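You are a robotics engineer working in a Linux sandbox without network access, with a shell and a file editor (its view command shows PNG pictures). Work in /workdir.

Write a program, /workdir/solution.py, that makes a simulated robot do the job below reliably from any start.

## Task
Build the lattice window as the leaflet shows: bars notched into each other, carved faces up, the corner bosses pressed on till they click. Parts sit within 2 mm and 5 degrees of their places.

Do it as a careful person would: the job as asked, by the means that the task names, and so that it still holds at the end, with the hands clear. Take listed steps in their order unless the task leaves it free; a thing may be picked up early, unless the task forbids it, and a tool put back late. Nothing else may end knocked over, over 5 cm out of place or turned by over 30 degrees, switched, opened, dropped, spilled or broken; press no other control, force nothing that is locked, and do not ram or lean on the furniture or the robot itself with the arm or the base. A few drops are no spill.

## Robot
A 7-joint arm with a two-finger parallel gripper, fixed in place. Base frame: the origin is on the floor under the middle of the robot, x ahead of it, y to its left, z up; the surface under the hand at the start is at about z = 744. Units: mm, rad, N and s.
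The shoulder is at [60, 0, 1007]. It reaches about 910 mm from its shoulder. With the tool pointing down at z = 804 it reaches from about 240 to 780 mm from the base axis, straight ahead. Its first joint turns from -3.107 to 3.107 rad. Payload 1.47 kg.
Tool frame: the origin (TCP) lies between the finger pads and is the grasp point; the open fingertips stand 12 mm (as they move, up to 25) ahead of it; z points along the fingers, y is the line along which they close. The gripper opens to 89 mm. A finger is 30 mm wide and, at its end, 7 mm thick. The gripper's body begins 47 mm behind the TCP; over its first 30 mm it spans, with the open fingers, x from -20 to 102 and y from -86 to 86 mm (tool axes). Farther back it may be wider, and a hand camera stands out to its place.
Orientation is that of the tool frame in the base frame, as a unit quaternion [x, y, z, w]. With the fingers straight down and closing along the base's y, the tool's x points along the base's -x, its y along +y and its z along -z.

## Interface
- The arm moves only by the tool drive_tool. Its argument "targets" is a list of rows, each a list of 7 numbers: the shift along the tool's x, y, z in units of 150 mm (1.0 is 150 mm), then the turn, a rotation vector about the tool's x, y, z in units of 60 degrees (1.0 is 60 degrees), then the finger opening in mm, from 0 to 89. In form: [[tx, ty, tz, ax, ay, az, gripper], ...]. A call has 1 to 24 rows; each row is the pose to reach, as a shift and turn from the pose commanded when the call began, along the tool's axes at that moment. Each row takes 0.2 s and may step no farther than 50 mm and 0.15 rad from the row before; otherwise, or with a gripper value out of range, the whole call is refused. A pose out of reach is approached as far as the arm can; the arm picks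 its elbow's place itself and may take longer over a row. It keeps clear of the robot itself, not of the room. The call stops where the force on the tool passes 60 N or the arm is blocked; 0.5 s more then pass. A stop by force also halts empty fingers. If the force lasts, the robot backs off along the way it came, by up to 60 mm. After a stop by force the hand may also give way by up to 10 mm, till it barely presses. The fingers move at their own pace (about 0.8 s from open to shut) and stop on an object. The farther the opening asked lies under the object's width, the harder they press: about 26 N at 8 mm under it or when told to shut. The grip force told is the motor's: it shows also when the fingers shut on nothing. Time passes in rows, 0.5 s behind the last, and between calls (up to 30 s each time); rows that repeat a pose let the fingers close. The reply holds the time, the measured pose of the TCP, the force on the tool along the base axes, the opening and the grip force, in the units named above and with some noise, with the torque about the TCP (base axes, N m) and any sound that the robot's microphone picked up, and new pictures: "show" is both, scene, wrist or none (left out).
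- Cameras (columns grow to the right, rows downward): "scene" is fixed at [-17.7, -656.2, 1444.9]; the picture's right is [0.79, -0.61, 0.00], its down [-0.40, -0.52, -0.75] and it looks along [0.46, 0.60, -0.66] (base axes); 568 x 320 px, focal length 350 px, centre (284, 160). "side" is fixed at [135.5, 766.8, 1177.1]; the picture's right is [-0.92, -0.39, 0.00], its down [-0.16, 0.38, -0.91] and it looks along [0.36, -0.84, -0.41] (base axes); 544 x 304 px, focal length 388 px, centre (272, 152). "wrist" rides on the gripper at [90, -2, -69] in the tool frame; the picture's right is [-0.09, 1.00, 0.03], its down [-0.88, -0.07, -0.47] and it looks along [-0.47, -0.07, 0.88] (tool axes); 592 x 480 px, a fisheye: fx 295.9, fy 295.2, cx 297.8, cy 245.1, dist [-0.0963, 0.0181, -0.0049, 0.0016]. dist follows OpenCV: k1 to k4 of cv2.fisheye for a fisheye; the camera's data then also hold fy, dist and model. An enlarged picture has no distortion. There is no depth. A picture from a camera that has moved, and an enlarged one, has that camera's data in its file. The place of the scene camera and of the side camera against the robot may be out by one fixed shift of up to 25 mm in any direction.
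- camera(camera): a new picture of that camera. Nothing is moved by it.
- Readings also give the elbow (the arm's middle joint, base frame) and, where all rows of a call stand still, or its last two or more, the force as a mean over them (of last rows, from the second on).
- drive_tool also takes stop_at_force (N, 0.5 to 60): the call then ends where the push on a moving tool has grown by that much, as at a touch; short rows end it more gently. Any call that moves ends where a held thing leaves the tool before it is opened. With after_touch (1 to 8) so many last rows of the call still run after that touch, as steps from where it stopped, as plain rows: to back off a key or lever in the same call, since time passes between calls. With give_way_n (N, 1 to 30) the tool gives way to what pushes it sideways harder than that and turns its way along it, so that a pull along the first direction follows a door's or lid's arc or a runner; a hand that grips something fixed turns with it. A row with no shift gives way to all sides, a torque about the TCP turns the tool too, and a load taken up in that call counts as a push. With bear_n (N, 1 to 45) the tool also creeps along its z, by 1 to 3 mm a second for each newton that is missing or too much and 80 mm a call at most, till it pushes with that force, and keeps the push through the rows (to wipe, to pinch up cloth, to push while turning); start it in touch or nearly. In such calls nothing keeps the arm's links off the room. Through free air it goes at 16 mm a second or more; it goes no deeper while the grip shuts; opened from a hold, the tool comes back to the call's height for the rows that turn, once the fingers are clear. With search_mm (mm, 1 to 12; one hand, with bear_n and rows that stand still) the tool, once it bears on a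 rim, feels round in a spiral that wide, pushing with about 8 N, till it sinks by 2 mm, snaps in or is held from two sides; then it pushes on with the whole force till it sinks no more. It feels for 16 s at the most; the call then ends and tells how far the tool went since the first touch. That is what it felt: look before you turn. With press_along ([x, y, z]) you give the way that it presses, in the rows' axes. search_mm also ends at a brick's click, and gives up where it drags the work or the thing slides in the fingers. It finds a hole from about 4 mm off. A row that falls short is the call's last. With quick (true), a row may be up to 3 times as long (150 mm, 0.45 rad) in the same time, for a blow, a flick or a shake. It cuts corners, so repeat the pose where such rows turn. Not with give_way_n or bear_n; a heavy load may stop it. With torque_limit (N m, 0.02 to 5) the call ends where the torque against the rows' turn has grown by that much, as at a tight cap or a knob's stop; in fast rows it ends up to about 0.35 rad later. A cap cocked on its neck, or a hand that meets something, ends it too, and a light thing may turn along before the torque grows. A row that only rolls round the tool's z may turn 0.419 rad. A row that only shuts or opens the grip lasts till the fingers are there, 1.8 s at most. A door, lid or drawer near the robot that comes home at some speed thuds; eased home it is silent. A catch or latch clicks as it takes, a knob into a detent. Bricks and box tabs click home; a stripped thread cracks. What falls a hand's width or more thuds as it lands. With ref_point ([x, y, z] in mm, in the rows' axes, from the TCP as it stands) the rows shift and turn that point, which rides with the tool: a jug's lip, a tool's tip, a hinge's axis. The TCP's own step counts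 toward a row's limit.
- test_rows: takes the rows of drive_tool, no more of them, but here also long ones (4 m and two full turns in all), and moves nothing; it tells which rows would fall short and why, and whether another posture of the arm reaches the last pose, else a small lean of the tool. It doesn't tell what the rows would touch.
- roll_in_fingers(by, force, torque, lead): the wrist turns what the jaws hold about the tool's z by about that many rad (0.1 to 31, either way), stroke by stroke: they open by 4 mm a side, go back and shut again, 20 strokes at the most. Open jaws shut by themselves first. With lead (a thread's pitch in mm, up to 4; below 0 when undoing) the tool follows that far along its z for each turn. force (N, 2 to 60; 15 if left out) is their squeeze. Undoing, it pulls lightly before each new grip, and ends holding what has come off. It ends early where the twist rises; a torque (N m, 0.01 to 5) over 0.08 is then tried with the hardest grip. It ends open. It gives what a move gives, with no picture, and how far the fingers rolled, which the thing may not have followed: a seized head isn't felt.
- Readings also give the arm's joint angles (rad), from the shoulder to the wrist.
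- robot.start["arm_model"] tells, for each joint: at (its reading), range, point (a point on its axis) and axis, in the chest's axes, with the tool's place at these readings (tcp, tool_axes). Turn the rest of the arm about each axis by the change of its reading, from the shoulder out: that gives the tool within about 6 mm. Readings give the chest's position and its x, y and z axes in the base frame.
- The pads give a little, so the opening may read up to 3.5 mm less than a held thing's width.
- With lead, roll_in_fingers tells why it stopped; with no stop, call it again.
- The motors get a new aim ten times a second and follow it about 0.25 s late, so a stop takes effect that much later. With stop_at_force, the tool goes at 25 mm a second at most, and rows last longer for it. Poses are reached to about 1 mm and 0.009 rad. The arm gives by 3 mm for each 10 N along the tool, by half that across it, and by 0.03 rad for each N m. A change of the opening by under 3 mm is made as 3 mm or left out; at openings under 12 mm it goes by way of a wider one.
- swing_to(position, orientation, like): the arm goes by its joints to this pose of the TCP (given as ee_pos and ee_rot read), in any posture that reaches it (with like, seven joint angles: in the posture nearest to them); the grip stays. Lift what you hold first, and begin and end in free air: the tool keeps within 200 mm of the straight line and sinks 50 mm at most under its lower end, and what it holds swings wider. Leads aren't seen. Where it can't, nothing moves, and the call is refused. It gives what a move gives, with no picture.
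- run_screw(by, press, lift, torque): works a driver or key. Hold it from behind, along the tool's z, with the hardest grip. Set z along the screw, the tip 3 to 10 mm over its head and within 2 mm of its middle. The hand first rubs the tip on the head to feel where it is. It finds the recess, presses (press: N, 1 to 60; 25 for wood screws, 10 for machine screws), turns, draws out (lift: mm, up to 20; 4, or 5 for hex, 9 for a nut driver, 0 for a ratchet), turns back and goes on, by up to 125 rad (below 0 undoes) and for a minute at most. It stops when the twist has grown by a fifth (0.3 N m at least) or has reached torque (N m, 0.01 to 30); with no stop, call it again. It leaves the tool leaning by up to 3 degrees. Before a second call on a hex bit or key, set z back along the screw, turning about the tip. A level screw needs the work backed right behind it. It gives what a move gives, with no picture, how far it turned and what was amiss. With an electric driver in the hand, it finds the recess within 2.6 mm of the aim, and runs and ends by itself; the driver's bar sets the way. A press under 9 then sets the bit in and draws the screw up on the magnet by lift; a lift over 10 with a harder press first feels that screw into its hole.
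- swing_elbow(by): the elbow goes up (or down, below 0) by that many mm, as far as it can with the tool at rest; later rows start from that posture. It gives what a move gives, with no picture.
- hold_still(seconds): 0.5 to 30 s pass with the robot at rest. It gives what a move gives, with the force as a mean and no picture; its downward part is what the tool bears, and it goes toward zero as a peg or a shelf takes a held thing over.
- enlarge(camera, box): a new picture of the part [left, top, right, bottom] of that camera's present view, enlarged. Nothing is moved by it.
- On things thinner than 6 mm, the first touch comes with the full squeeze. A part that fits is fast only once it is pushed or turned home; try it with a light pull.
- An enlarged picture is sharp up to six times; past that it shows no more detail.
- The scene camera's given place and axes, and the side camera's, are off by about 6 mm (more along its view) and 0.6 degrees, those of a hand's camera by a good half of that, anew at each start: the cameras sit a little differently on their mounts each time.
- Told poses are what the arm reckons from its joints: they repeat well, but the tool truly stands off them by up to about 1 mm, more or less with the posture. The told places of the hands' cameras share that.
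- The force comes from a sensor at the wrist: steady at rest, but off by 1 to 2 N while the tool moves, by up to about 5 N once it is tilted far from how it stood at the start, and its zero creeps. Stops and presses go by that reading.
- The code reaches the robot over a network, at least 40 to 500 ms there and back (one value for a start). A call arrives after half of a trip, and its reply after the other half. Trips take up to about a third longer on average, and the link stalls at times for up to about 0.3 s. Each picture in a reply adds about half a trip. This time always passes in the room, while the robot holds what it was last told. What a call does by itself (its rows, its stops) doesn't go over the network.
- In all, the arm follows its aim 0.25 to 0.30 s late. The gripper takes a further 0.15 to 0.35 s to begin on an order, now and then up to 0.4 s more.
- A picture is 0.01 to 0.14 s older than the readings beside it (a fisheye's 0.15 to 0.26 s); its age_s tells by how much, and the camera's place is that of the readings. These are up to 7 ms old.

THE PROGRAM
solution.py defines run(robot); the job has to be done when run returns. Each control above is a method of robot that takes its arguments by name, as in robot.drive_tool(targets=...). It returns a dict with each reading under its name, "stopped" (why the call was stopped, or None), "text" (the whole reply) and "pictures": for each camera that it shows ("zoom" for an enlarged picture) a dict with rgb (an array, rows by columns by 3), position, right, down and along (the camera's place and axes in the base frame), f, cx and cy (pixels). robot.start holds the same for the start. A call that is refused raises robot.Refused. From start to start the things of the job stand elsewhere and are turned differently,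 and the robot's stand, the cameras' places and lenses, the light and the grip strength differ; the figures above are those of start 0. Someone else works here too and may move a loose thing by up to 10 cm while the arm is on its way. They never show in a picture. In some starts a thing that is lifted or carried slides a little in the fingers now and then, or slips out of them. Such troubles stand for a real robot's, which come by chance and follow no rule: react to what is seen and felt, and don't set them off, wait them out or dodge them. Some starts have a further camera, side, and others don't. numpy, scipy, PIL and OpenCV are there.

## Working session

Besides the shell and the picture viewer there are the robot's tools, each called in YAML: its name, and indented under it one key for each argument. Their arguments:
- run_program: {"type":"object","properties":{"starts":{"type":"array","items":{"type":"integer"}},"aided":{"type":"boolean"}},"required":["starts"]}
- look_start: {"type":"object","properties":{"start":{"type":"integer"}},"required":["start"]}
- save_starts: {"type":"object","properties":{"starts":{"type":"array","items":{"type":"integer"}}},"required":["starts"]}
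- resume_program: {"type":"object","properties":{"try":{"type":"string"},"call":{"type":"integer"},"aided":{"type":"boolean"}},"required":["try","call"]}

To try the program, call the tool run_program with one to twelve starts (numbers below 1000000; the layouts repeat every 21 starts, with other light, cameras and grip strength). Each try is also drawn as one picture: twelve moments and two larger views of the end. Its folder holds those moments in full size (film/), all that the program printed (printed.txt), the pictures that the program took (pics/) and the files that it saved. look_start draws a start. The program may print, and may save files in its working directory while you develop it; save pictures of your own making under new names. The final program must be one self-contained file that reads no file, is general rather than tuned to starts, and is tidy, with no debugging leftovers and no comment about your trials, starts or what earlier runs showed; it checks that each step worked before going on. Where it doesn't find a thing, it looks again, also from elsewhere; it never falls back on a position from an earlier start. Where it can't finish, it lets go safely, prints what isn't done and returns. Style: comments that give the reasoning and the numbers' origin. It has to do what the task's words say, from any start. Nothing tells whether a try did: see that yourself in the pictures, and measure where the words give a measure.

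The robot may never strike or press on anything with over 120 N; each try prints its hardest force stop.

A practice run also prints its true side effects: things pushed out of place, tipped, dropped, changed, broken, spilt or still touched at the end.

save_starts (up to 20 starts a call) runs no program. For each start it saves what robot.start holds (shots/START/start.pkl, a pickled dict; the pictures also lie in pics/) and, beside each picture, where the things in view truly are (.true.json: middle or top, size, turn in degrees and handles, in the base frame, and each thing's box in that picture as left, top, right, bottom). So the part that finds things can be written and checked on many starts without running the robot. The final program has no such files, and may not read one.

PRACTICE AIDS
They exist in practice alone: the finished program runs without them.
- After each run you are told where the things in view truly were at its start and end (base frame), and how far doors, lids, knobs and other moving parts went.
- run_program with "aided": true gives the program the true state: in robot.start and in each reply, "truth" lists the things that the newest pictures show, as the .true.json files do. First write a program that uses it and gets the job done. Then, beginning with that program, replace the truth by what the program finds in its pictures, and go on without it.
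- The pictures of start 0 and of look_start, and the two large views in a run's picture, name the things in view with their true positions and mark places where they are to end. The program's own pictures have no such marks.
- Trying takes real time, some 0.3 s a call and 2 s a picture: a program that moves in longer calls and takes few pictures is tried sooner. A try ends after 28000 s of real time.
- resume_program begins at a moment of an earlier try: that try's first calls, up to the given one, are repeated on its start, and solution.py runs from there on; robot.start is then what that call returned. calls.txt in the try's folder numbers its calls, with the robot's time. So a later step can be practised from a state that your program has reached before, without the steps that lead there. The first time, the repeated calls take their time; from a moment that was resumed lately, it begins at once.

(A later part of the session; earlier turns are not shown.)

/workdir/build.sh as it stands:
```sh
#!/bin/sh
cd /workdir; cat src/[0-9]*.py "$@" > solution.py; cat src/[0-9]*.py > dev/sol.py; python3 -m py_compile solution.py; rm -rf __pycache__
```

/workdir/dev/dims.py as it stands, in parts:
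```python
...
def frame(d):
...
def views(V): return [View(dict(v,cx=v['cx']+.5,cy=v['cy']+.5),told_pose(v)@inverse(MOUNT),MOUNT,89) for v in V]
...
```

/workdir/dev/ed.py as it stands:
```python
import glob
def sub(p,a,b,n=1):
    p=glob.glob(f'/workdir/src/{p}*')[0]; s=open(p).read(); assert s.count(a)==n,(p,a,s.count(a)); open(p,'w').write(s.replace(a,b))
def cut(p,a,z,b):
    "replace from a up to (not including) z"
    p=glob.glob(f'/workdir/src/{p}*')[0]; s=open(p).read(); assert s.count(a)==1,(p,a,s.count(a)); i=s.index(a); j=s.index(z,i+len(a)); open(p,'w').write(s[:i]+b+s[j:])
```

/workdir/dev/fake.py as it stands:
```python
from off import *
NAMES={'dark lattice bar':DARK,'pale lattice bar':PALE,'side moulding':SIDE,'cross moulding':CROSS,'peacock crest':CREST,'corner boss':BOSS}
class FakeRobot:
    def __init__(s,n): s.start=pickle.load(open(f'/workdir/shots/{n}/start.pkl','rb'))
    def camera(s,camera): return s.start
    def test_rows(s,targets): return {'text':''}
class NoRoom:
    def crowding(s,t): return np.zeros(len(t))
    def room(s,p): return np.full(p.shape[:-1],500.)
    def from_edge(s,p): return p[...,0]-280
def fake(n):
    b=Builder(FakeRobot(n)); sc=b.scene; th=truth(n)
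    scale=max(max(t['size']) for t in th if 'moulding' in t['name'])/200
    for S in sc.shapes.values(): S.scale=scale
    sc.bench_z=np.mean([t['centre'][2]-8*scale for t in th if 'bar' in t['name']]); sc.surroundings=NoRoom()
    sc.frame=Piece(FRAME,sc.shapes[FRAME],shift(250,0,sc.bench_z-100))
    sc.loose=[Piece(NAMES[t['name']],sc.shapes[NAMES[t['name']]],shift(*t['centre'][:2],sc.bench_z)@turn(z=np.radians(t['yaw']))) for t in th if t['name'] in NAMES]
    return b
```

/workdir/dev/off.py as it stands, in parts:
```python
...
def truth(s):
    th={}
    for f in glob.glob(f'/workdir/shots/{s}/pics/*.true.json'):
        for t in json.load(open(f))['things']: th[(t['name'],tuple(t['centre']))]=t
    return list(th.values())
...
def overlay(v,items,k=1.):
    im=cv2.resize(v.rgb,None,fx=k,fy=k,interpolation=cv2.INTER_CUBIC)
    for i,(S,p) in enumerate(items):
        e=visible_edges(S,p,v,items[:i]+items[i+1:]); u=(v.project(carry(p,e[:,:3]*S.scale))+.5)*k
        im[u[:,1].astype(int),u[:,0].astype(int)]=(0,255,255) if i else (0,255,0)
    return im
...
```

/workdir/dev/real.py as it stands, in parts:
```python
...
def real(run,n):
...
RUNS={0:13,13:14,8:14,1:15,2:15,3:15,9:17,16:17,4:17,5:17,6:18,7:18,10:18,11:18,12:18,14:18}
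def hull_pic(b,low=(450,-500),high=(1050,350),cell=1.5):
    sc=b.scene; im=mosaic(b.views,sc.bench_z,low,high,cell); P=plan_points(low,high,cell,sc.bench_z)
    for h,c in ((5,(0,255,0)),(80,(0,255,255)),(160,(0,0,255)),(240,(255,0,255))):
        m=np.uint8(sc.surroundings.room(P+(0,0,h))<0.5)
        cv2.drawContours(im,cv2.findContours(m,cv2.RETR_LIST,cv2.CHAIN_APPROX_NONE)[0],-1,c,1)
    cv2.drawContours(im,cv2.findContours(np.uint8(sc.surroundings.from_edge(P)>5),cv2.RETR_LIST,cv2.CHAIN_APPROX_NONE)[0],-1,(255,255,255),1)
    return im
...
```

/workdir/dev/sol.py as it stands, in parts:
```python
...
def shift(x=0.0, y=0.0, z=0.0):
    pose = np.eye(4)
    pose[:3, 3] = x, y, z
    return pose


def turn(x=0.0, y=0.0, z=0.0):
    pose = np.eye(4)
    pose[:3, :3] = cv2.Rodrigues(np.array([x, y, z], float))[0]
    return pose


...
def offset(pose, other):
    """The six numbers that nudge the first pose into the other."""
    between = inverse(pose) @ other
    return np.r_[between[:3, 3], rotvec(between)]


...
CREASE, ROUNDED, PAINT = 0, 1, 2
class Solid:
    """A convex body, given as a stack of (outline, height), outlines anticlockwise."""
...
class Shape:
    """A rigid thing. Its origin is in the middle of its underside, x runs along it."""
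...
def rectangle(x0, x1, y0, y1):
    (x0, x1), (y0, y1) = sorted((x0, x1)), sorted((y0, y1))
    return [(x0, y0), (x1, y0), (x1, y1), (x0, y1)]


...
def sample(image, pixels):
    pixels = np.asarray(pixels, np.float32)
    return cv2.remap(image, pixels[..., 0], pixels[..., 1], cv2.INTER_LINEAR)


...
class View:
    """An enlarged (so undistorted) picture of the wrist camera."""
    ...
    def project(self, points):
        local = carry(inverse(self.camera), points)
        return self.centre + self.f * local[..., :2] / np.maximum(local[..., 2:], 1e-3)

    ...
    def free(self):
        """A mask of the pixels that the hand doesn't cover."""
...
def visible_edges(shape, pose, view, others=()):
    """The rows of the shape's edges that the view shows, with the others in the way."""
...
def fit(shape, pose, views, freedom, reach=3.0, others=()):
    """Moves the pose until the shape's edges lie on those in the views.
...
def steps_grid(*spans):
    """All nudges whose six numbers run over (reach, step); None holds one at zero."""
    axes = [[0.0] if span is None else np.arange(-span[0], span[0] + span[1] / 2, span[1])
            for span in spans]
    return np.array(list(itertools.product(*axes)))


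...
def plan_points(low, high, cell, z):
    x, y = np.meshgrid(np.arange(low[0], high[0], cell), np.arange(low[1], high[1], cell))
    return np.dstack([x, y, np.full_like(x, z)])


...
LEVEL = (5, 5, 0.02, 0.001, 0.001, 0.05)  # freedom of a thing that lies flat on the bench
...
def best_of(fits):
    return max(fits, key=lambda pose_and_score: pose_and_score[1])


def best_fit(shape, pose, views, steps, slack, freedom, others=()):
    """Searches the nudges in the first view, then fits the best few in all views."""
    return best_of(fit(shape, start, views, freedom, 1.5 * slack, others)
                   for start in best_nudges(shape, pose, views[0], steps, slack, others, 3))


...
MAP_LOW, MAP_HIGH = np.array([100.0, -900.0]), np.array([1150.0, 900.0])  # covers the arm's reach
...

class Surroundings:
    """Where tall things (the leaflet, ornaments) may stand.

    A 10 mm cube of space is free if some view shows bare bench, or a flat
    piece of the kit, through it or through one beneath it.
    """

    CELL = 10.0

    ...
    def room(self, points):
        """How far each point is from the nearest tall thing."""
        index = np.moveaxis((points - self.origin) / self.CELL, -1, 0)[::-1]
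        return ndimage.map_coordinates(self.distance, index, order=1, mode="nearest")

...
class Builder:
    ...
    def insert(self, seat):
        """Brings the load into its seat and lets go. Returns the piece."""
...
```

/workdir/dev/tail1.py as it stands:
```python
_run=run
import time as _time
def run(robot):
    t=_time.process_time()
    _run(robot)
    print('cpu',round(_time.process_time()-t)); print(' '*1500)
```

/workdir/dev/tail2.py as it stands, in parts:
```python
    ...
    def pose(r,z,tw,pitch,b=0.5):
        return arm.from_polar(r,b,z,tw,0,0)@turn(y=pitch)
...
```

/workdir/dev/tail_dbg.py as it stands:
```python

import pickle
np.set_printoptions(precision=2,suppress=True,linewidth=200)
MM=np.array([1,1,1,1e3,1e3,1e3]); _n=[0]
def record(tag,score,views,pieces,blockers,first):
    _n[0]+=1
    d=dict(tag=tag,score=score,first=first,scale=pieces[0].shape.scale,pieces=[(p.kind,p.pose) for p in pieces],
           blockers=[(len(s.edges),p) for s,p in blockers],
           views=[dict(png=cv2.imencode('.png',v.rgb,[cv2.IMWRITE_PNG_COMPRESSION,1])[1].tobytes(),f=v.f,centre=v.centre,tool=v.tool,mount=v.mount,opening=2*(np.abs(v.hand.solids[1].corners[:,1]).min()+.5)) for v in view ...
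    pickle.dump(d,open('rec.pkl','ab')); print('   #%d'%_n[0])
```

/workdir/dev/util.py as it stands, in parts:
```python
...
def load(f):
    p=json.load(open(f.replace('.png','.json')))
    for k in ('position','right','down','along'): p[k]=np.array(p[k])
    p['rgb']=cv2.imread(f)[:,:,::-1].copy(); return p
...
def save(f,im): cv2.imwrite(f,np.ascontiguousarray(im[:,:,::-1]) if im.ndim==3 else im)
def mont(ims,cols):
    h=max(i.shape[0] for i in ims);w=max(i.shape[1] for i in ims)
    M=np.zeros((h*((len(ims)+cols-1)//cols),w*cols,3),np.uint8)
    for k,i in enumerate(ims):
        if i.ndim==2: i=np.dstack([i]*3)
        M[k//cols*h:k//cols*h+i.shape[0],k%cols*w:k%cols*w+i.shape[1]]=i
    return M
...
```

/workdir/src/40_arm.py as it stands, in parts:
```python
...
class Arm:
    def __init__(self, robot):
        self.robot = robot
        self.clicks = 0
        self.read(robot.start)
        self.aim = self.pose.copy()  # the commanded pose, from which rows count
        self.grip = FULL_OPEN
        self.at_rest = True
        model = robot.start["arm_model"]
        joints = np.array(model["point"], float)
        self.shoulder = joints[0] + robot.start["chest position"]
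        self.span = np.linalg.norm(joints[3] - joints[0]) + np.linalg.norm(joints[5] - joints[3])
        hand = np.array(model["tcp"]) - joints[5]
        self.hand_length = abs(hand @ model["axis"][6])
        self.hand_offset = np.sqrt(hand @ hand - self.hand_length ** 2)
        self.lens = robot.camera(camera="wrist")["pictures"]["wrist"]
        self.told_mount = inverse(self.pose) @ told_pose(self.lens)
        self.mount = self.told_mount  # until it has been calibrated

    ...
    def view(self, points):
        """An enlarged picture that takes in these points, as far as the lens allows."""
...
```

View /tmp/m.png

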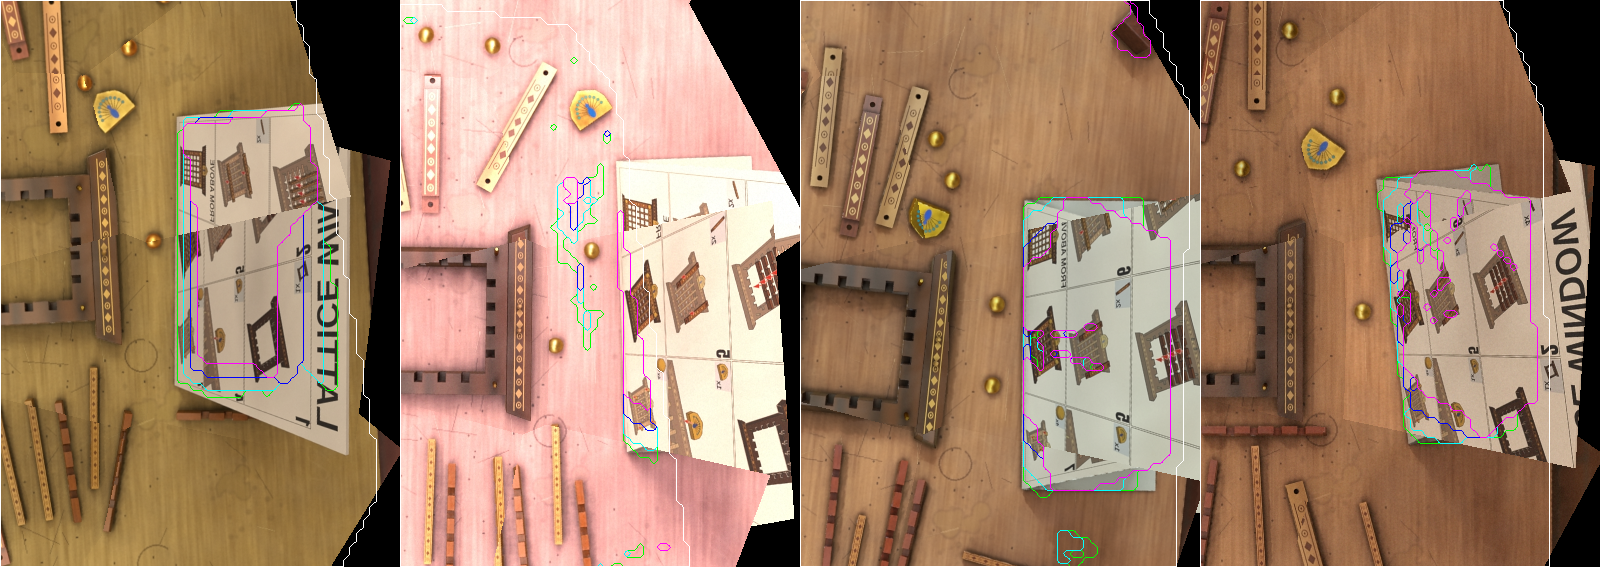

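```bash
cd /workdir/dev && python3 - <<'E'
from fake import *
import collections
oth=collections.defaultdict(list)
for n in list(range(20))+list(range(21,41)):
    th=truth(n); sc=max(max(t['size']) for t in th if 'moulding' in t['name'])/200
    P=[t for t in th if t['name'] in NAMES]
    for t in th:
        if t['name'] not in NAMES:
            oth[t['name']].append((n,t['centre'],t['size'],t['yaw'],sc))
for k,v in oth.items():
    print(k,len(v))
    for x in v[:8 if 'leaf' in k else 1]: print('   ',x)
E
```

```text
(no output)
```

```bash
cd /workdir/dev && python3 - <<'E'
from real import *
ims=[]
for n in (11,14):
    b=real(RUNS[n],n)
    ims+=[cv2.resize(b.views[k].rgb,(380,380),interpolation=cv2.INTER_AREA) for k in (2,6,7,8)]
save('/tmp/m.png',mont(ims,4))
E
```

```text
(no output)
```

View /tmp/m.png

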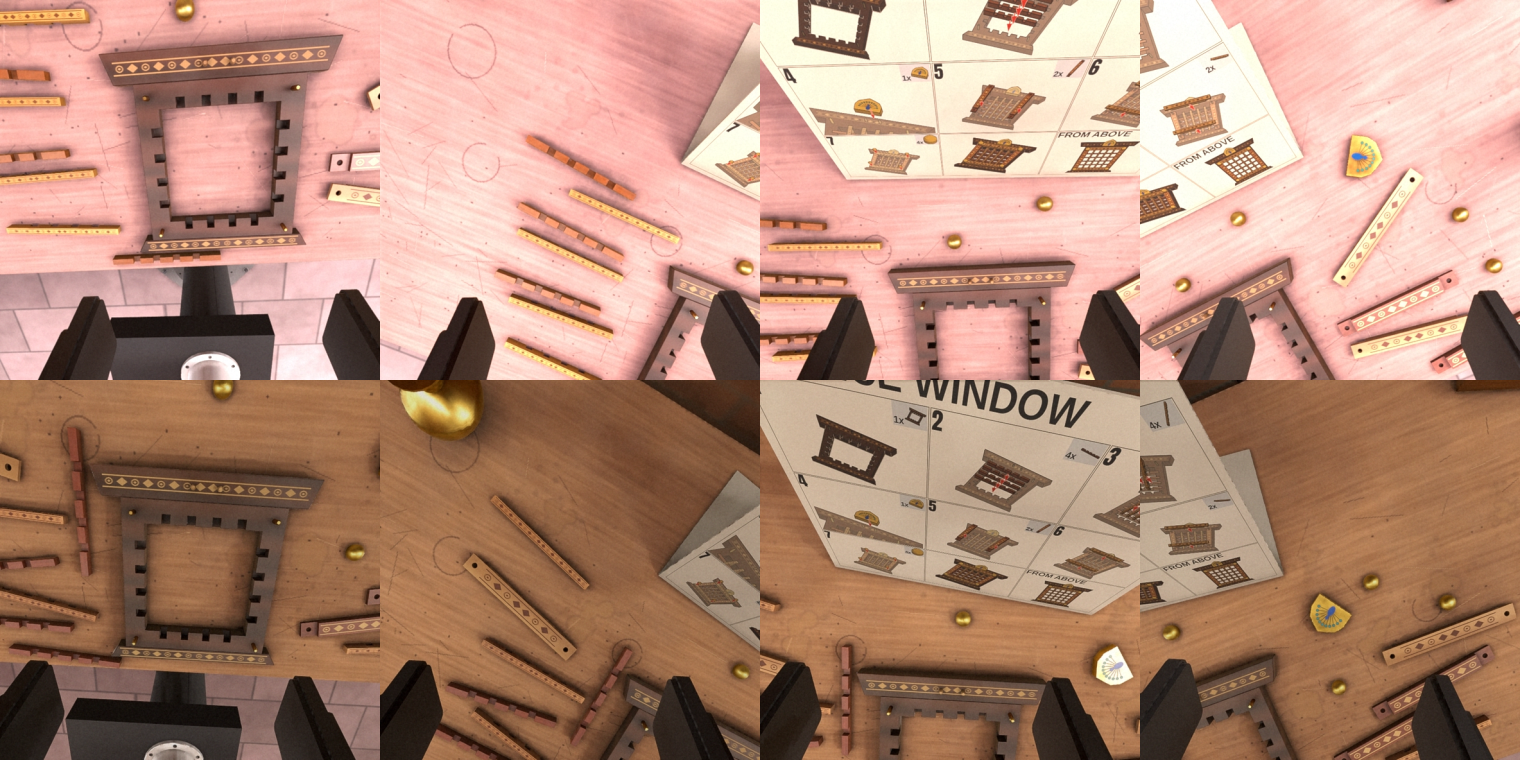

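```bash
cd /workdir/dev && python3 - <<'E'
from real import *
ims=[]
for n in list(range(20))+list(range(21,41)):
    st=pickle.load(open(f'/workdir/shots/{n}/start.pkl','rb'))
    im=cv2.resize(np.asarray(st['pictures']['scene']['rgb'],np.uint8)[:,100:],(200,137),interpolation=cv2.INTER_AREA); cv2.putText(im,str(n),(2,14),0,.5,(0,255,255),2); ims.append(im)
save('/tmp/m.png',mont(ims,8))
E
```

```text
(no output)
```

View /tmp/m.png

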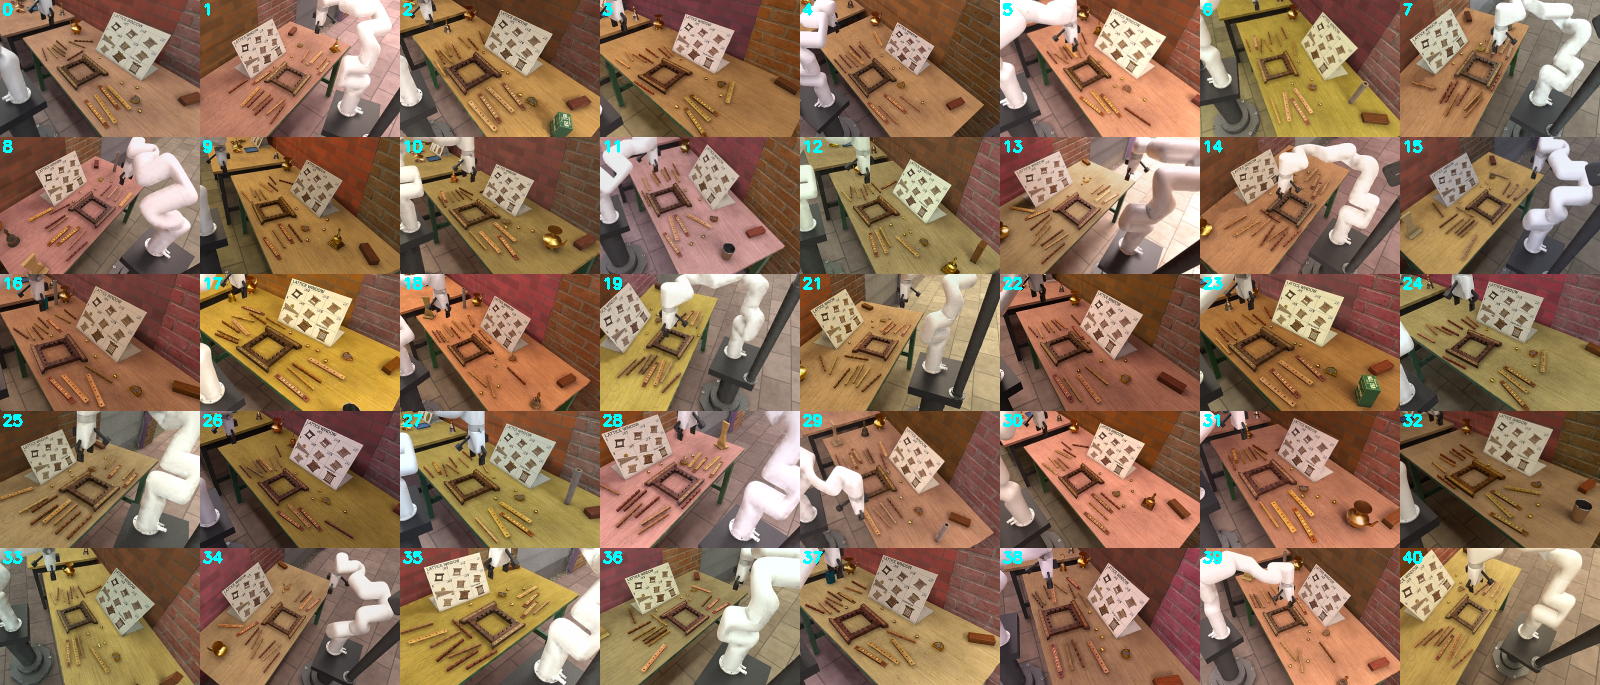

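```bash
cd /workdir && sed -n 75,199p src/30_vision.py; grep -n "^def " src/35_search.py
```

```text
    keep &= (edges[:, 16] != PAINT) | ((facing[:, 0] > 0.3) & (sharpness > 1.5 / edges[:, 17]))
    keep &= np.abs((unit(sight) * edges[:, 3:6]).sum(1)) < 0.9  # not seen end on
    # A wall of some 10 mm that shows as under 2 px merges its two edges: use the nearer one.
    keep &= (edges[:, 16] != CREASE) | (sharpness > 0.2)
    points = carry(pose, edges[:, :3] * shape.scale)
    keep &= view.holds(view.project(points))
    for other, place in [(shape, pose), (view.hand, view.tool), *others]:
        keep[keep] = ~other.hides(place, points[keep], view.eye)
    edges = edges[keep]
    edges[:, :3] -= BEVEL * (edges[:, 6:9] + edges[:, 9:12]) * (edges[:, 16:17] == CREASE)
    return edges


def lengthwise(edges):
    return np.abs(edges[:, 3]) > 0.999


def drawn(edges, scale, pose, view):
    """The edges' points, pixels, directions in the picture and signs of their slopes."""
    points = carry(pose, edges[:, :3] * scale)
    pixels = view.project(points)
    along = unit(view.project(points + edges[:, 3:6] @ pose[:3, :3].T) - pixels)
    across = along[:, ::-1] * (1, -1)
    brighter = view.project(points + edges[:, 12:15] @ pose[:3, :3].T) - pixels
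    return points, pixels, along, across, np.sign((brighter * across).sum(1).round(6))


def match_edges(edges, scale, pose, view, reach):
    """Looks up to `reach` px across each edge point for the picture's edge.

    Returns the points, the normals of the planes through the eye and the found
    edges (in px per mm), the misses in px and how clear each edge is (0 to 1).
    """
    points, pixels, along, across, sign = drawn(edges, scale, pose, view)
    steps = np.arange(-np.ceil(reach) - 1, np.ceil(reach) + 2)
    line = pixels[:, None] + steps[:, None] * across[:, None]
    slope_u, slope_v = (sum(sample(slope, line + k * along[:, None]) for k in (-1.5, 0, 1.5)) / 3
                        for slope in (view.slope_u, view.slope_v))
    crossing = slope_u * across[:, :1, None] + slope_v * across[:, 1:, None]
    lengthwise = slope_u * along[:, :1, None] + slope_v * along[:, 1:, None]
    strength = np.linalg.norm(crossing, axis=2)
    fits = strength > 2 * np.linalg.norm(lengthwise, axis=2)
    fits &= crossing.sum(2) * sign[:, None] >= 0
    left, middle, right = strength[:, :-2], strength[:, 1:-1], strength[:, 2:]
    # The wood's figure and the camera's grain make slopes of about this size.
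    floor = 1.5 * view.grain + 0.02 * sample(view.light, pixels[:, None])
    clear = middle ** 2 / (middle ** 2 + floor ** 2)
    clear *= fits[:, 1:-1] & (middle >= left) & (middle > right) & (clear > 0.3)
    best = np.argmax(clear * middle ** 0.25 * np.exp(-(steps[1:-1] / reach) ** 2), axis=1)
    left, middle, right, clear = (values[np.arange(len(best)), best]
                                  for values in (left, middle, right, clear))
    peak = np.clip((right - left) / np.maximum(4 * middle - 2 * left - 2 * right, 1e-6), -1, 1)
    found = pixels + (steps[best + 1] + peak)[:, None] * across
    planes = unit(np.cross(view.rays(found), view.rays(found + along)))
    planes *= np.abs(((view.project(points + planes) - pixels) * across).sum(1))[:, None]
    return points, planes, ((points - view.eye) * planes).sum(1), clear


def edge_equations(edges, scale, pose, view, reach):
    """Weighted linear equations in the pose (6), the scale (1) and the camera's mount (6)."""
    points, planes, miss, clear = match_edges(edges, scale, pose, view, reach)
    own, seen = planes @ pose[:3, :3], planes @ view.camera[:3, :3]
    rates = np.column_stack([own, np.cross(edges[:, :3] * scale, own), (own * edges[:, :3]).sum(1),
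                             -seen, np.cross(seen, carry(inverse(view.camera), points))])
    return rates, miss, clear * edges[:, 15] / EDGE_STEP


def robust_step(rates, miss, weight, spread, prior, drift):
    """The least-squares step with outliers weighted down, drawn toward a prior."""
    step = np.zeros(rates.shape[1])
    for width in (2 * spread, spread, spread, spread):
        trust = weight / (1 + ((miss + rates @ step) / width) ** 2) ** 2 / spread ** 2
        normal = rates.T @ (rates * trust[:, None]) + np.diag(prior ** -2.0)
        step = -np.linalg.solve(normal, rates.T @ (trust * miss) + drift / prior ** 2)
    return step


def finest_reach(pose, view):
    """How far (px) from its place an edge is still looked for once a fit is done."""
    return max(2.5, 0.8 * view.f / np.linalg.norm(pose[:3, 3] - view.eye))


def agreement(shape, pose, views, others=()):
    """The share of the shape's visible edges that the views bear out (0 to 1).

    Lengthwise edges and the rest are judged apart, since any straight line,
    such as the bench's edge, bears out the lengthwise ones.
    """
    found, shown = np.zeros(2), np.zeros(2)
    for view in views:
        edges = visible_edges(shape, pose, view, others)
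        if len(edges):
            reach = finest_reach(pose, view)
            points, _, miss, clear = match_edges(edges, shape.scale, pose, view, reach)
            seen = (np.abs(miss) < 0.38 * reach) * np.minimum(clear / 0.6, 1)
            light = sample(view.light, view.project(points)[None])[0]
            plain = np.where((light > 25) & (light < 230), 1, 0.3)  # glare and gloom hide edges
            group = lengthwise(edges).astype(int)
            found += np.bincount(group, edges[:, 15] * seen, 2)
            shown += np.bincount(group, edges[:, 15] * np.maximum(seen, plain), 2)
    overall = found.sum() / max(shown.sum(), 20.0)
    return float(np.sqrt(np.prod((found + 10 * overall) / (shown + 10))))


def fit(shape, pose, views, freedom, reach=3.0, others=()):
    """Moves the pose until the shape's edges lie on those in the views.

    `freedom` is how far the pose is expected to be off, along and about its
    own axes; `reach` how far (mm) edges are first looked for.
    """
    first, freedom = pose, np.asarray(freedom, float)
    distance = np.mean([np.linalg.norm(pose[:3, 3] - view.eye) for view in views])
    finest = finest_reach(pose, views[0])
    widest = max(reach * views[0].f / distance, 1.2 * finest)
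    for index, pixels in enumerate([widest, *np.geomspace(widest, finest, 6), finest]):
        if index % 3 == 0:
            shown = [(visible_edges(shape, pose, view, others), view) for view in views]
        parts = [edge_equations(edges, shape.scale, pose, view, pixels)
                 for edges, view in shown if len(edges)]
        if not parts:
            return first, 0.0
        rates, miss, weight = (np.concatenate(values) for values in zip(*parts))
        pose = nudged(pose, robust_step(rates[:, :6], miss, weight, pixels / 3, freedom,
                                        offset(first, pose)))
    return pose, agreement(shape, pose, views, others)
8:def direction_field(slope_u, slope_v, floor):
17:def telling(edges):
22:def direction_weights(across, sign, length):
30:def steps_grid(*spans):
37:def best_nudges(shape, pose, view, steps, slack, others=(), count=4):
62:def plan_points(low, high, cell, z):
67:def plan_field(view, points, cell):
77:def rub_out(field, points, cell, view, things):
95:def plan_outline(shape, rest, cell):
110:def plan_matches(field, points, cell, shape, rest, period, count):
```

```bash
cd /workdir && sed -n 8,62p src/35_search.py; cd dev; cat > t12.py <<'E'
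from real import *
import real as R_
def bench_mask(view, bench_z, spots):
    small = cv2.resize(view.rgb, None, fx=0.25, fy=0.25, interpolation=cv2.INTER_AREA)
    tone = np.log(cv2.medianBlur(small, 3) + np.float32(8))
    tone = np.dstack([tone[..., 0] - tone[..., 1], tone[..., 1] - tone[..., 2], tone.mean(2)])
    pixels = view.project(np.column_stack([spots, np.full(len(spots), bench_z)]))[None]
    shown = sample(view.free(), pixels)[0] > 0.99
    if not shown.any():
        return 0 * view.free()
    usual = np.median(sample(tone, pixels / 4)[0][shown], axis=0) + 0 * tone
    for _ in range(12):
        spread = np.abs(usual) * (0.12, 0.2, 0) + (0.045, 0.04, 0.35)
        mask = np.float32((np.abs(tone - usual) < spread).all(2))
        sure = cv2.erode(mask, np.ones((5, 5)))[..., None]
        sums = cv2.GaussianBlur(np.dstack([tone * sure, sure]), (0, 0), 7)
        usual = (sums[..., :3] + 0.01 * usual) / (sums[..., 3:] + 0.01)
    return cv2.resize(mask, view.rgb.shape[1::-1]) * view.free()
R_.bench_mask=bench_mask
ims=[]
for n in map(int,sys.argv[1:]):
    b=real(RUNS[n],n); ims.append(hull_pic(b,(200,-800),(1100,750),4.5))
save('/tmp/m.png',mont(ims,8))
E
time python3 t12.py 0 1 2 3 4 5 6 7 8 9 10 11 12 13 14 16
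```

```text
def direction_field(slope_u, slope_v, floor):
    """Per pixel: the edge's direction without its sign (2 values) and with it (2 values)."""
    uu, vv, uv = (slope_u ** 2).sum(2), (slope_v ** 2).sum(2), (slope_u * slope_v).sum(2)
    energy = uu + vv + floor ** 2
    root = np.sqrt(3 * energy)
    return np.dstack([(uu - vv) / energy, 2 * uv / energy,
                      slope_u.sum(2) / root, slope_v.sum(2) / root])


def telling(edges):
    """How much each edge point counts in a search: lengthwise edges tell little."""
    return edges[:, 15] * np.where(lengthwise(edges), 0.4, 1)


def direction_weights(across, sign, length):
    """What direction_field should hold at edge points, scaled so that a full match sums to 1."""
    u, v = across.T
    plain = sign == 0
    return np.column_stack([plain * (u * u - v * v), plain * 2 * u * v, sign * u, sign * v]) \
        * (length / length.sum())[:, None]


def steps_grid(*spans):
    """All nudges whose six numbers run over (reach, step); None holds one at zero."""
    axes = [[0.0] if span is None else np.arange(-span[0], span[0] + span[1] / 2, span[1])
            for span in spans]
    return np.array(list(itertools.product(*axes)))


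def best_nudges(shape, pose, view, steps, slack, others=(), count=4):
    """The few distinct nudged poses that match best; `slack` (mm) is the grid's fineness."""
    edges = visible_edges(shape, pose, view, others)
    if len(edges) < 6:
        return [pose]
    edges = edges[::len(edges) // 400 + 1]
    _, _, _, across, sign = drawn(edges, shape.scale, pose, view)
    weights = direction_weights(across, sign, telling(edges))
    field = direction_field(view.slope_u, view.slope_v, 1.5 * view.grain + 0.02 * view.light)
    field = cv2.GaussianBlur(field * view.free()[..., None], (0, 0),
                             0.4 * slack * view.f / np.linalg.norm(pose[:3, 3] - view.eye))
    scores = []
    for some in np.array_split(steps, len(steps) // 500 + 1):
        turns = Rotation.from_rotvec(some[:, 3:]).as_matrix()
        points = edges[:, :3] * shape.scale @ turns.transpose(0, 2, 1) + some[:, None, :3]
        scores.append((sample(field, view.project(carry(pose, points))) * weights).sum((1, 2)))
    scores, best = np.concatenate(scores), []
    levers = np.r_[1, 1, 1, [shape.size.max() / 2] * 3]
    for _ in range(count):
        step = steps[scores.argmax()]
        best.append(nudged(pose, step))
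        scores[np.abs((steps - step) * levers).max(1) < 1.6 * slack] = -1
    return best


def plan_points(low, high, cell, z):
real	0m22.416s
user	0m19.305s
sys	0m1.010s
```

View /tmp/m.png

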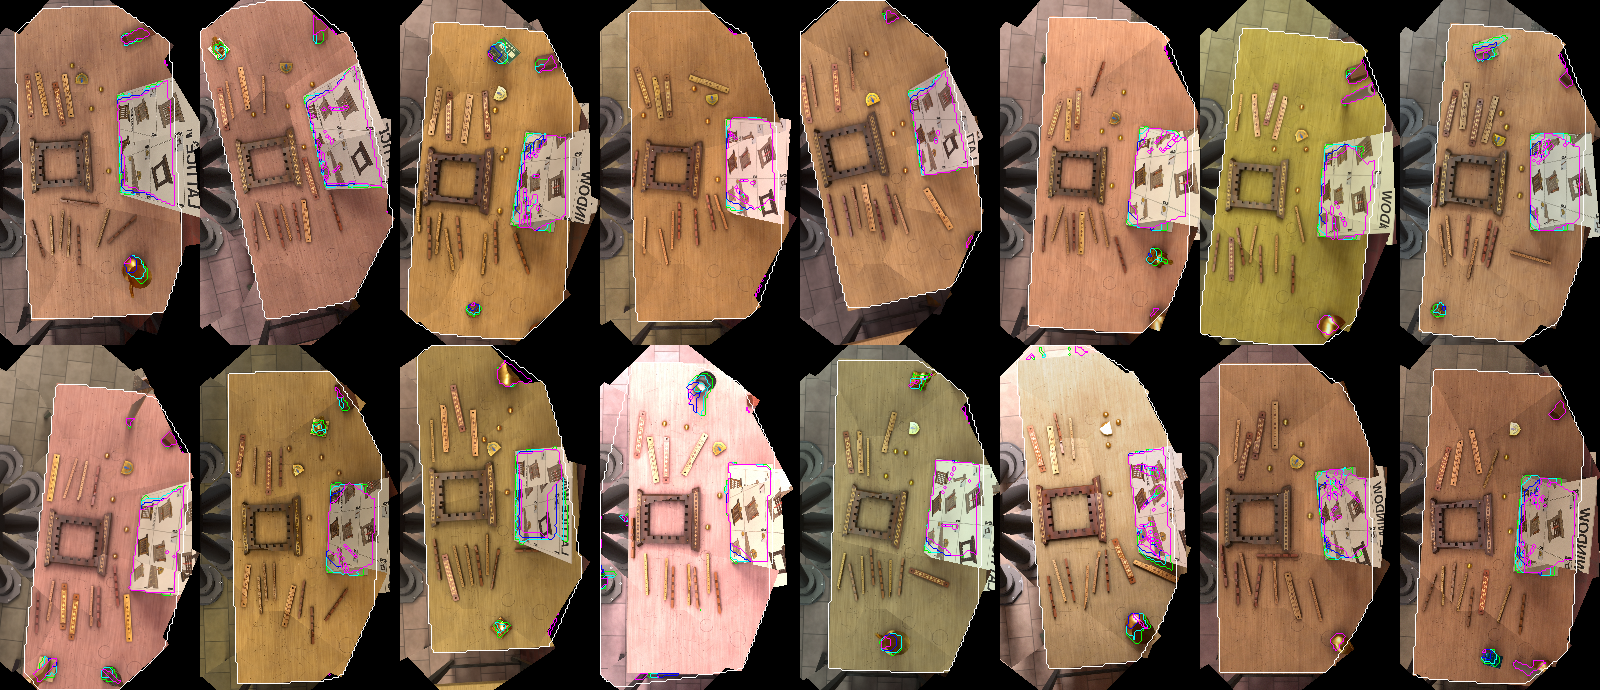

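```bash
cd /workdir && cat > /tmp/e.py <<'E'
import sys; sys.path.insert(0,'/workdir/dev')
from ed import *
cut('55','def bench_mask','class Surroundings','''def bench_mask(view, bench_z, spots):
    """The pixels that have the bench's colour.

    That colour is first taken as the commonest one at the spots, and then
    followed outward as glare and shade change it bit by bit.
    """
    pixels = view.project(np.column_stack([spots, np.full(len(spots), bench_z)]))[None]
    shown = sample(view.free(), pixels)[0] > 0.99
    if not shown.any():
        return 0 * view.free()
    small = cv2.resize(view.rgb, None, fx=0.25, fy=0.25, interpolation=cv2.INTER_AREA)
    tone = np.log(cv2.medianBlur(small, 3) + np.float32(8))
    tone = np.dstack([tone[..., 0] - tone[..., 1], tone[..., 1] - tone[..., 2], tone.mean(2)])
    usual = np.zeros_like(tone) + np.median(sample(tone, pixels / 4)[0][shown], axis=0)
    for _ in range(12):
        spread = np.abs(usual) * (0.12, 0.2, 0) + (0.045, 0.04, 0.35)  # the wood's own figure
        mask = np.float32((np.abs(tone - usual) < spread).all(2))
        sure = cv2.erode(mask, np.ones((5, 5)))[..., None]
        sums = cv2.GaussianBlur(np.dstack([tone * sure, sure]), (0, 0), 7)
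        usual = (sums[..., :3] + 0.01 * usual) / (sums[..., 3:] + 0.01)
    return cv2.resize(mask, view.rgb.shape[1::-1]) * view.free()


''')
E
python3 /tmp/e.py; ./build.sh dev/tail_dbg.py dev/tail1.py; cd dev; cat > t13.py <<'E'
from real import *
def board(tilt,L=297,W=420):
    y,h=L*np.sin(tilt),L*np.cos(tilt)
    return Shape([Solid([(rectangle(-W/2,W/2,0,1),0),(rectangle(-W/2,W/2,y,y+1),h)],ROUNDED)])
def guess(b):
    sc=b.scene; P=plan_points(MAP_LOW,MAP_HIGH,5,sc.bench_z+5); m=np.uint8(sc.surroundings.room(P)<.5); m=cv2.morphologyEx(m,cv2.MORPH_OPEN,np.ones((5,5)))
    n,l=cv2.connectedComponents(m); pts=P[l==np.bincount(l[l>0]).argmax()][:,:2]
    B=cv2.boxPoints(cv2.minAreaRect(np.float32(pts))); B=B[np.argsort(B[:,1])]; a=min(B[:2],key=lambda p:p[0]); c=min(B[2:],key=lambda p:p[0])
    return shift(*(a+c)/2,sc.bench_z)@turn(z=np.arctan2(*(a-c)[::-1])),np.linalg.norm(a-c)
if __name__=='__main__':
  ims=[]
  for n in map(int,sys.argv[1:]):
    b=real(RUNS[n],n); p0,w=guess(b); V=[b.views[k] for k in (7,6,8)]; res=[]
    for tilt in np.arange(.26,.56,.035):
        S=board(tilt)
        for S.scale in w/420+np.arange(-.06,.061,.02):
            p,s=best_fit(S,p0,V,steps_grid((20,5),(20,5),None,None,None,(.06,.02)),5,LEVEL); res.append((s,tilt,S.scale,p))
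    s,tilt,sc,p=max(res,key=lambda r:r[0]); print(n,round(s,2),round(tilt,3),round(sc*420),'kit',b.scene.frame.shape.scale,'rel frame',offset(b.scene.frame.pose,p)[[0,1,5]],flush=True)
    S=board(tilt); S.scale=sc
    if len(ims)<4: ims.append(cv2.resize(overlay(V[0],[(S,p)]),(400,400),interpolation=cv2.INTER_AREA))
  save('/tmp/m.png',mont(ims,4))
E
time python3 t13.py 10 14 6 9 0 11 7 2
```

```text
10 0.67 0.54 405 kit 1.0557 rel frame [-13.27 236.92   0.06]
14 0.77 0.505 395 kit 1.0688 rel frame [  6.7  282.71  -0.12]
6 0.68 0.54 424 kit 0.9653 rel frame [ 15.23 290.16  -0.01]
9 0.85 0.505 392 kit 0.956 rel frame [-10.71 258.17   0.09]
0 0.3 0.295 542 kit 0.9844 rel frame [ 44.45 265.16   0.03]
11 0.86 0.505 425 kit 1.0403 rel frame [ 20.07 280.52  -0.05]
7 0.87 0.505 415 kit 1.0498 rel frame [ 23.5  258.05  -0.09]
2 0.37 0.54 465 kit 1.0735 rel frame [  2.44 267.8    0.01]
real	1m41.192s
user	1m40.626s
sys	0m0.506s
```

View /tmp/m.png

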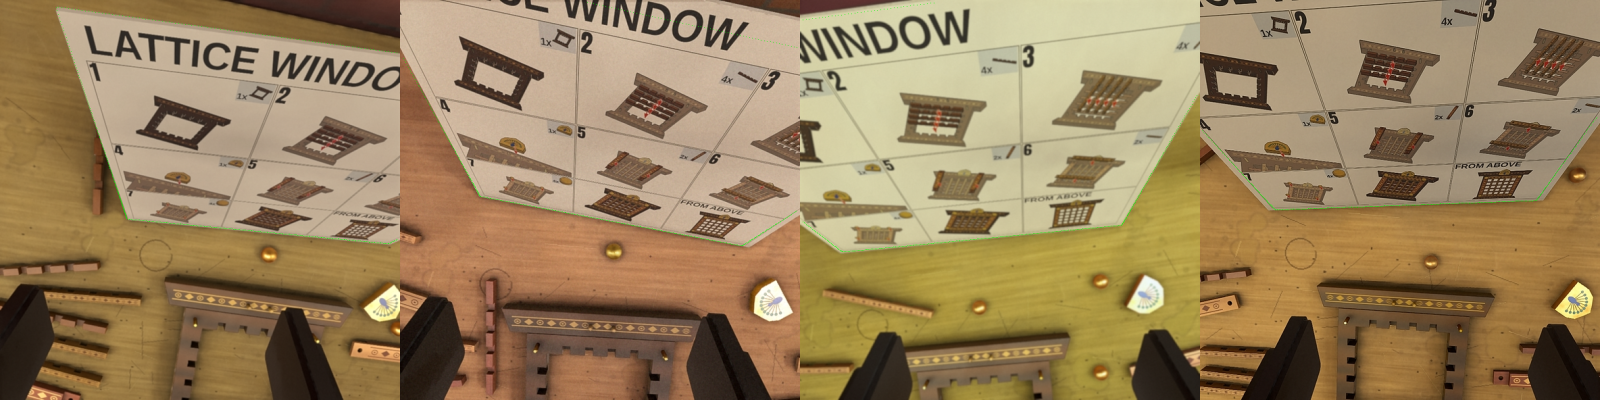

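```bash
cd /workdir/dev; cat > t14.py <<'E'
from t13 import *
def coarse(v):
    rgb=cv2.resize(cv2.medianBlur(v.rgb,9),None,fx=1/3,fy=1/3,interpolation=cv2.INTER_AREA); c=(v.centre+.5)/3
    return View(dict(rgb=rgb,f=v.f/3,cx=c[0],cy=c[1]),v.tool,v.mount,89)
for n in map(int,sys.argv[1:]):
    b=real(RUNS[n],n); S=board(np.pi/6,340); g=b.scene.frame.pose@shift(y=265); t=time.time()
    V=[coarse(v) for v in sorted(b.views,key=lambda v:-len(visible_edges(S,g,v)))[:3]]; res=[]
    steps=steps_grid((100,8),(72,8),None,None,None,(.3,.03))
    for S.scale in np.arange(.85,1.2,.025): res.append((*best_fit(S,g,V,steps,8,(9,9,.02,.001,.001,.05)),S.scale))
    p,s,sc=best_of(res); t=time.time()-t
    def A(tilt,L):
        B=board(tilt,L); B.scale=sc; return fit(B,p,V,LEVEL,5)[1]
    Ls=np.arange(300,381,8); L=Ls[np.argmax([A(np.pi/6,L) for L in Ls])]; T=np.arange(.4,.66,.02); tl=T[np.argmax([A(x,L) for x in T])]
    print(n,round(s,2),round(sc*420),offset(b.scene.frame.pose,p)[[0,1,5]],'L',L,'tilt',round(tl,2),round(A(tl,L),2),'others',round(max(r[1] for r in res if abs(r[2]-sc)>.06),2),round(t),flush=True)
E
python3 t14.py 0 1 2 3 4 5 6 7 & python3 t14.py 8 9 10 11 12 13 14 16; wait
```

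```text
8 0.93 431 [ 25.14 263.79   0.02] L 300 tilt 0.5 0.94 others 0.72 4
0 0.92 452 [ 71.08 267.15   0.03] L 300 tilt 0.52 0.94 others 0.75 4
9 0.7 410 [ -9.16 259.18   0.09] L 300 tilt 0.5 0.97 others 0.63 5
1 0.91 431 [ 48.21 220.16  -0.07] L 300 tilt 0.5 0.91 others 0.7 5
10 0.84 399 [-12.83 236.6    0.07] L 308 tilt 0.5 0.97 others 0.79 5
2 0.94 431 [ 30.75 269.27   0.07] L 308 tilt 0.52 0.96 others 0.71 5
11 0.77 410 [  6.63 281.95  -0.03] L 308 tilt 0.5 0.81 others 0.7 5
3 0.92 410 [ 35.42 245.77  -0.1 ] L 300 tilt 0.5 0.95 others 0.76 5
12 0.82 420 [ 82.68 239.17  -0.04] L 364 tilt 0.5 0.99 others 0.73 5
4 0.93 388 [ 12.55 301.66   0.08] L 364 tilt 0.48 0.98 others 0.69 5
13 0.84 452 [  9.91 285.88  -0.  ] L 300 tilt 0.5 0.96 others 0.75 5
5 0.81 452 [  9.38 252.65   0.07] L 300 tilt 0.5 0.92 others 0.69 5
14 0.78 410 [ 15.12 282.63  -0.11] L 308 tilt 0.52 0.77 others 0.72 5
6 0.82 420 [ 13.05 290.1   -0.01] L 316 tilt 0.5 0.96 others 0.71 5
16 0.77 441 [  1.32 253.79   0.13] L 316 tilt 0.5 0.88 others 0.7 5
7 0.8 441 [ 19.81 258.8   -0.1 ] L 300 tilt 0.44 0.84 others 0.72 5
```

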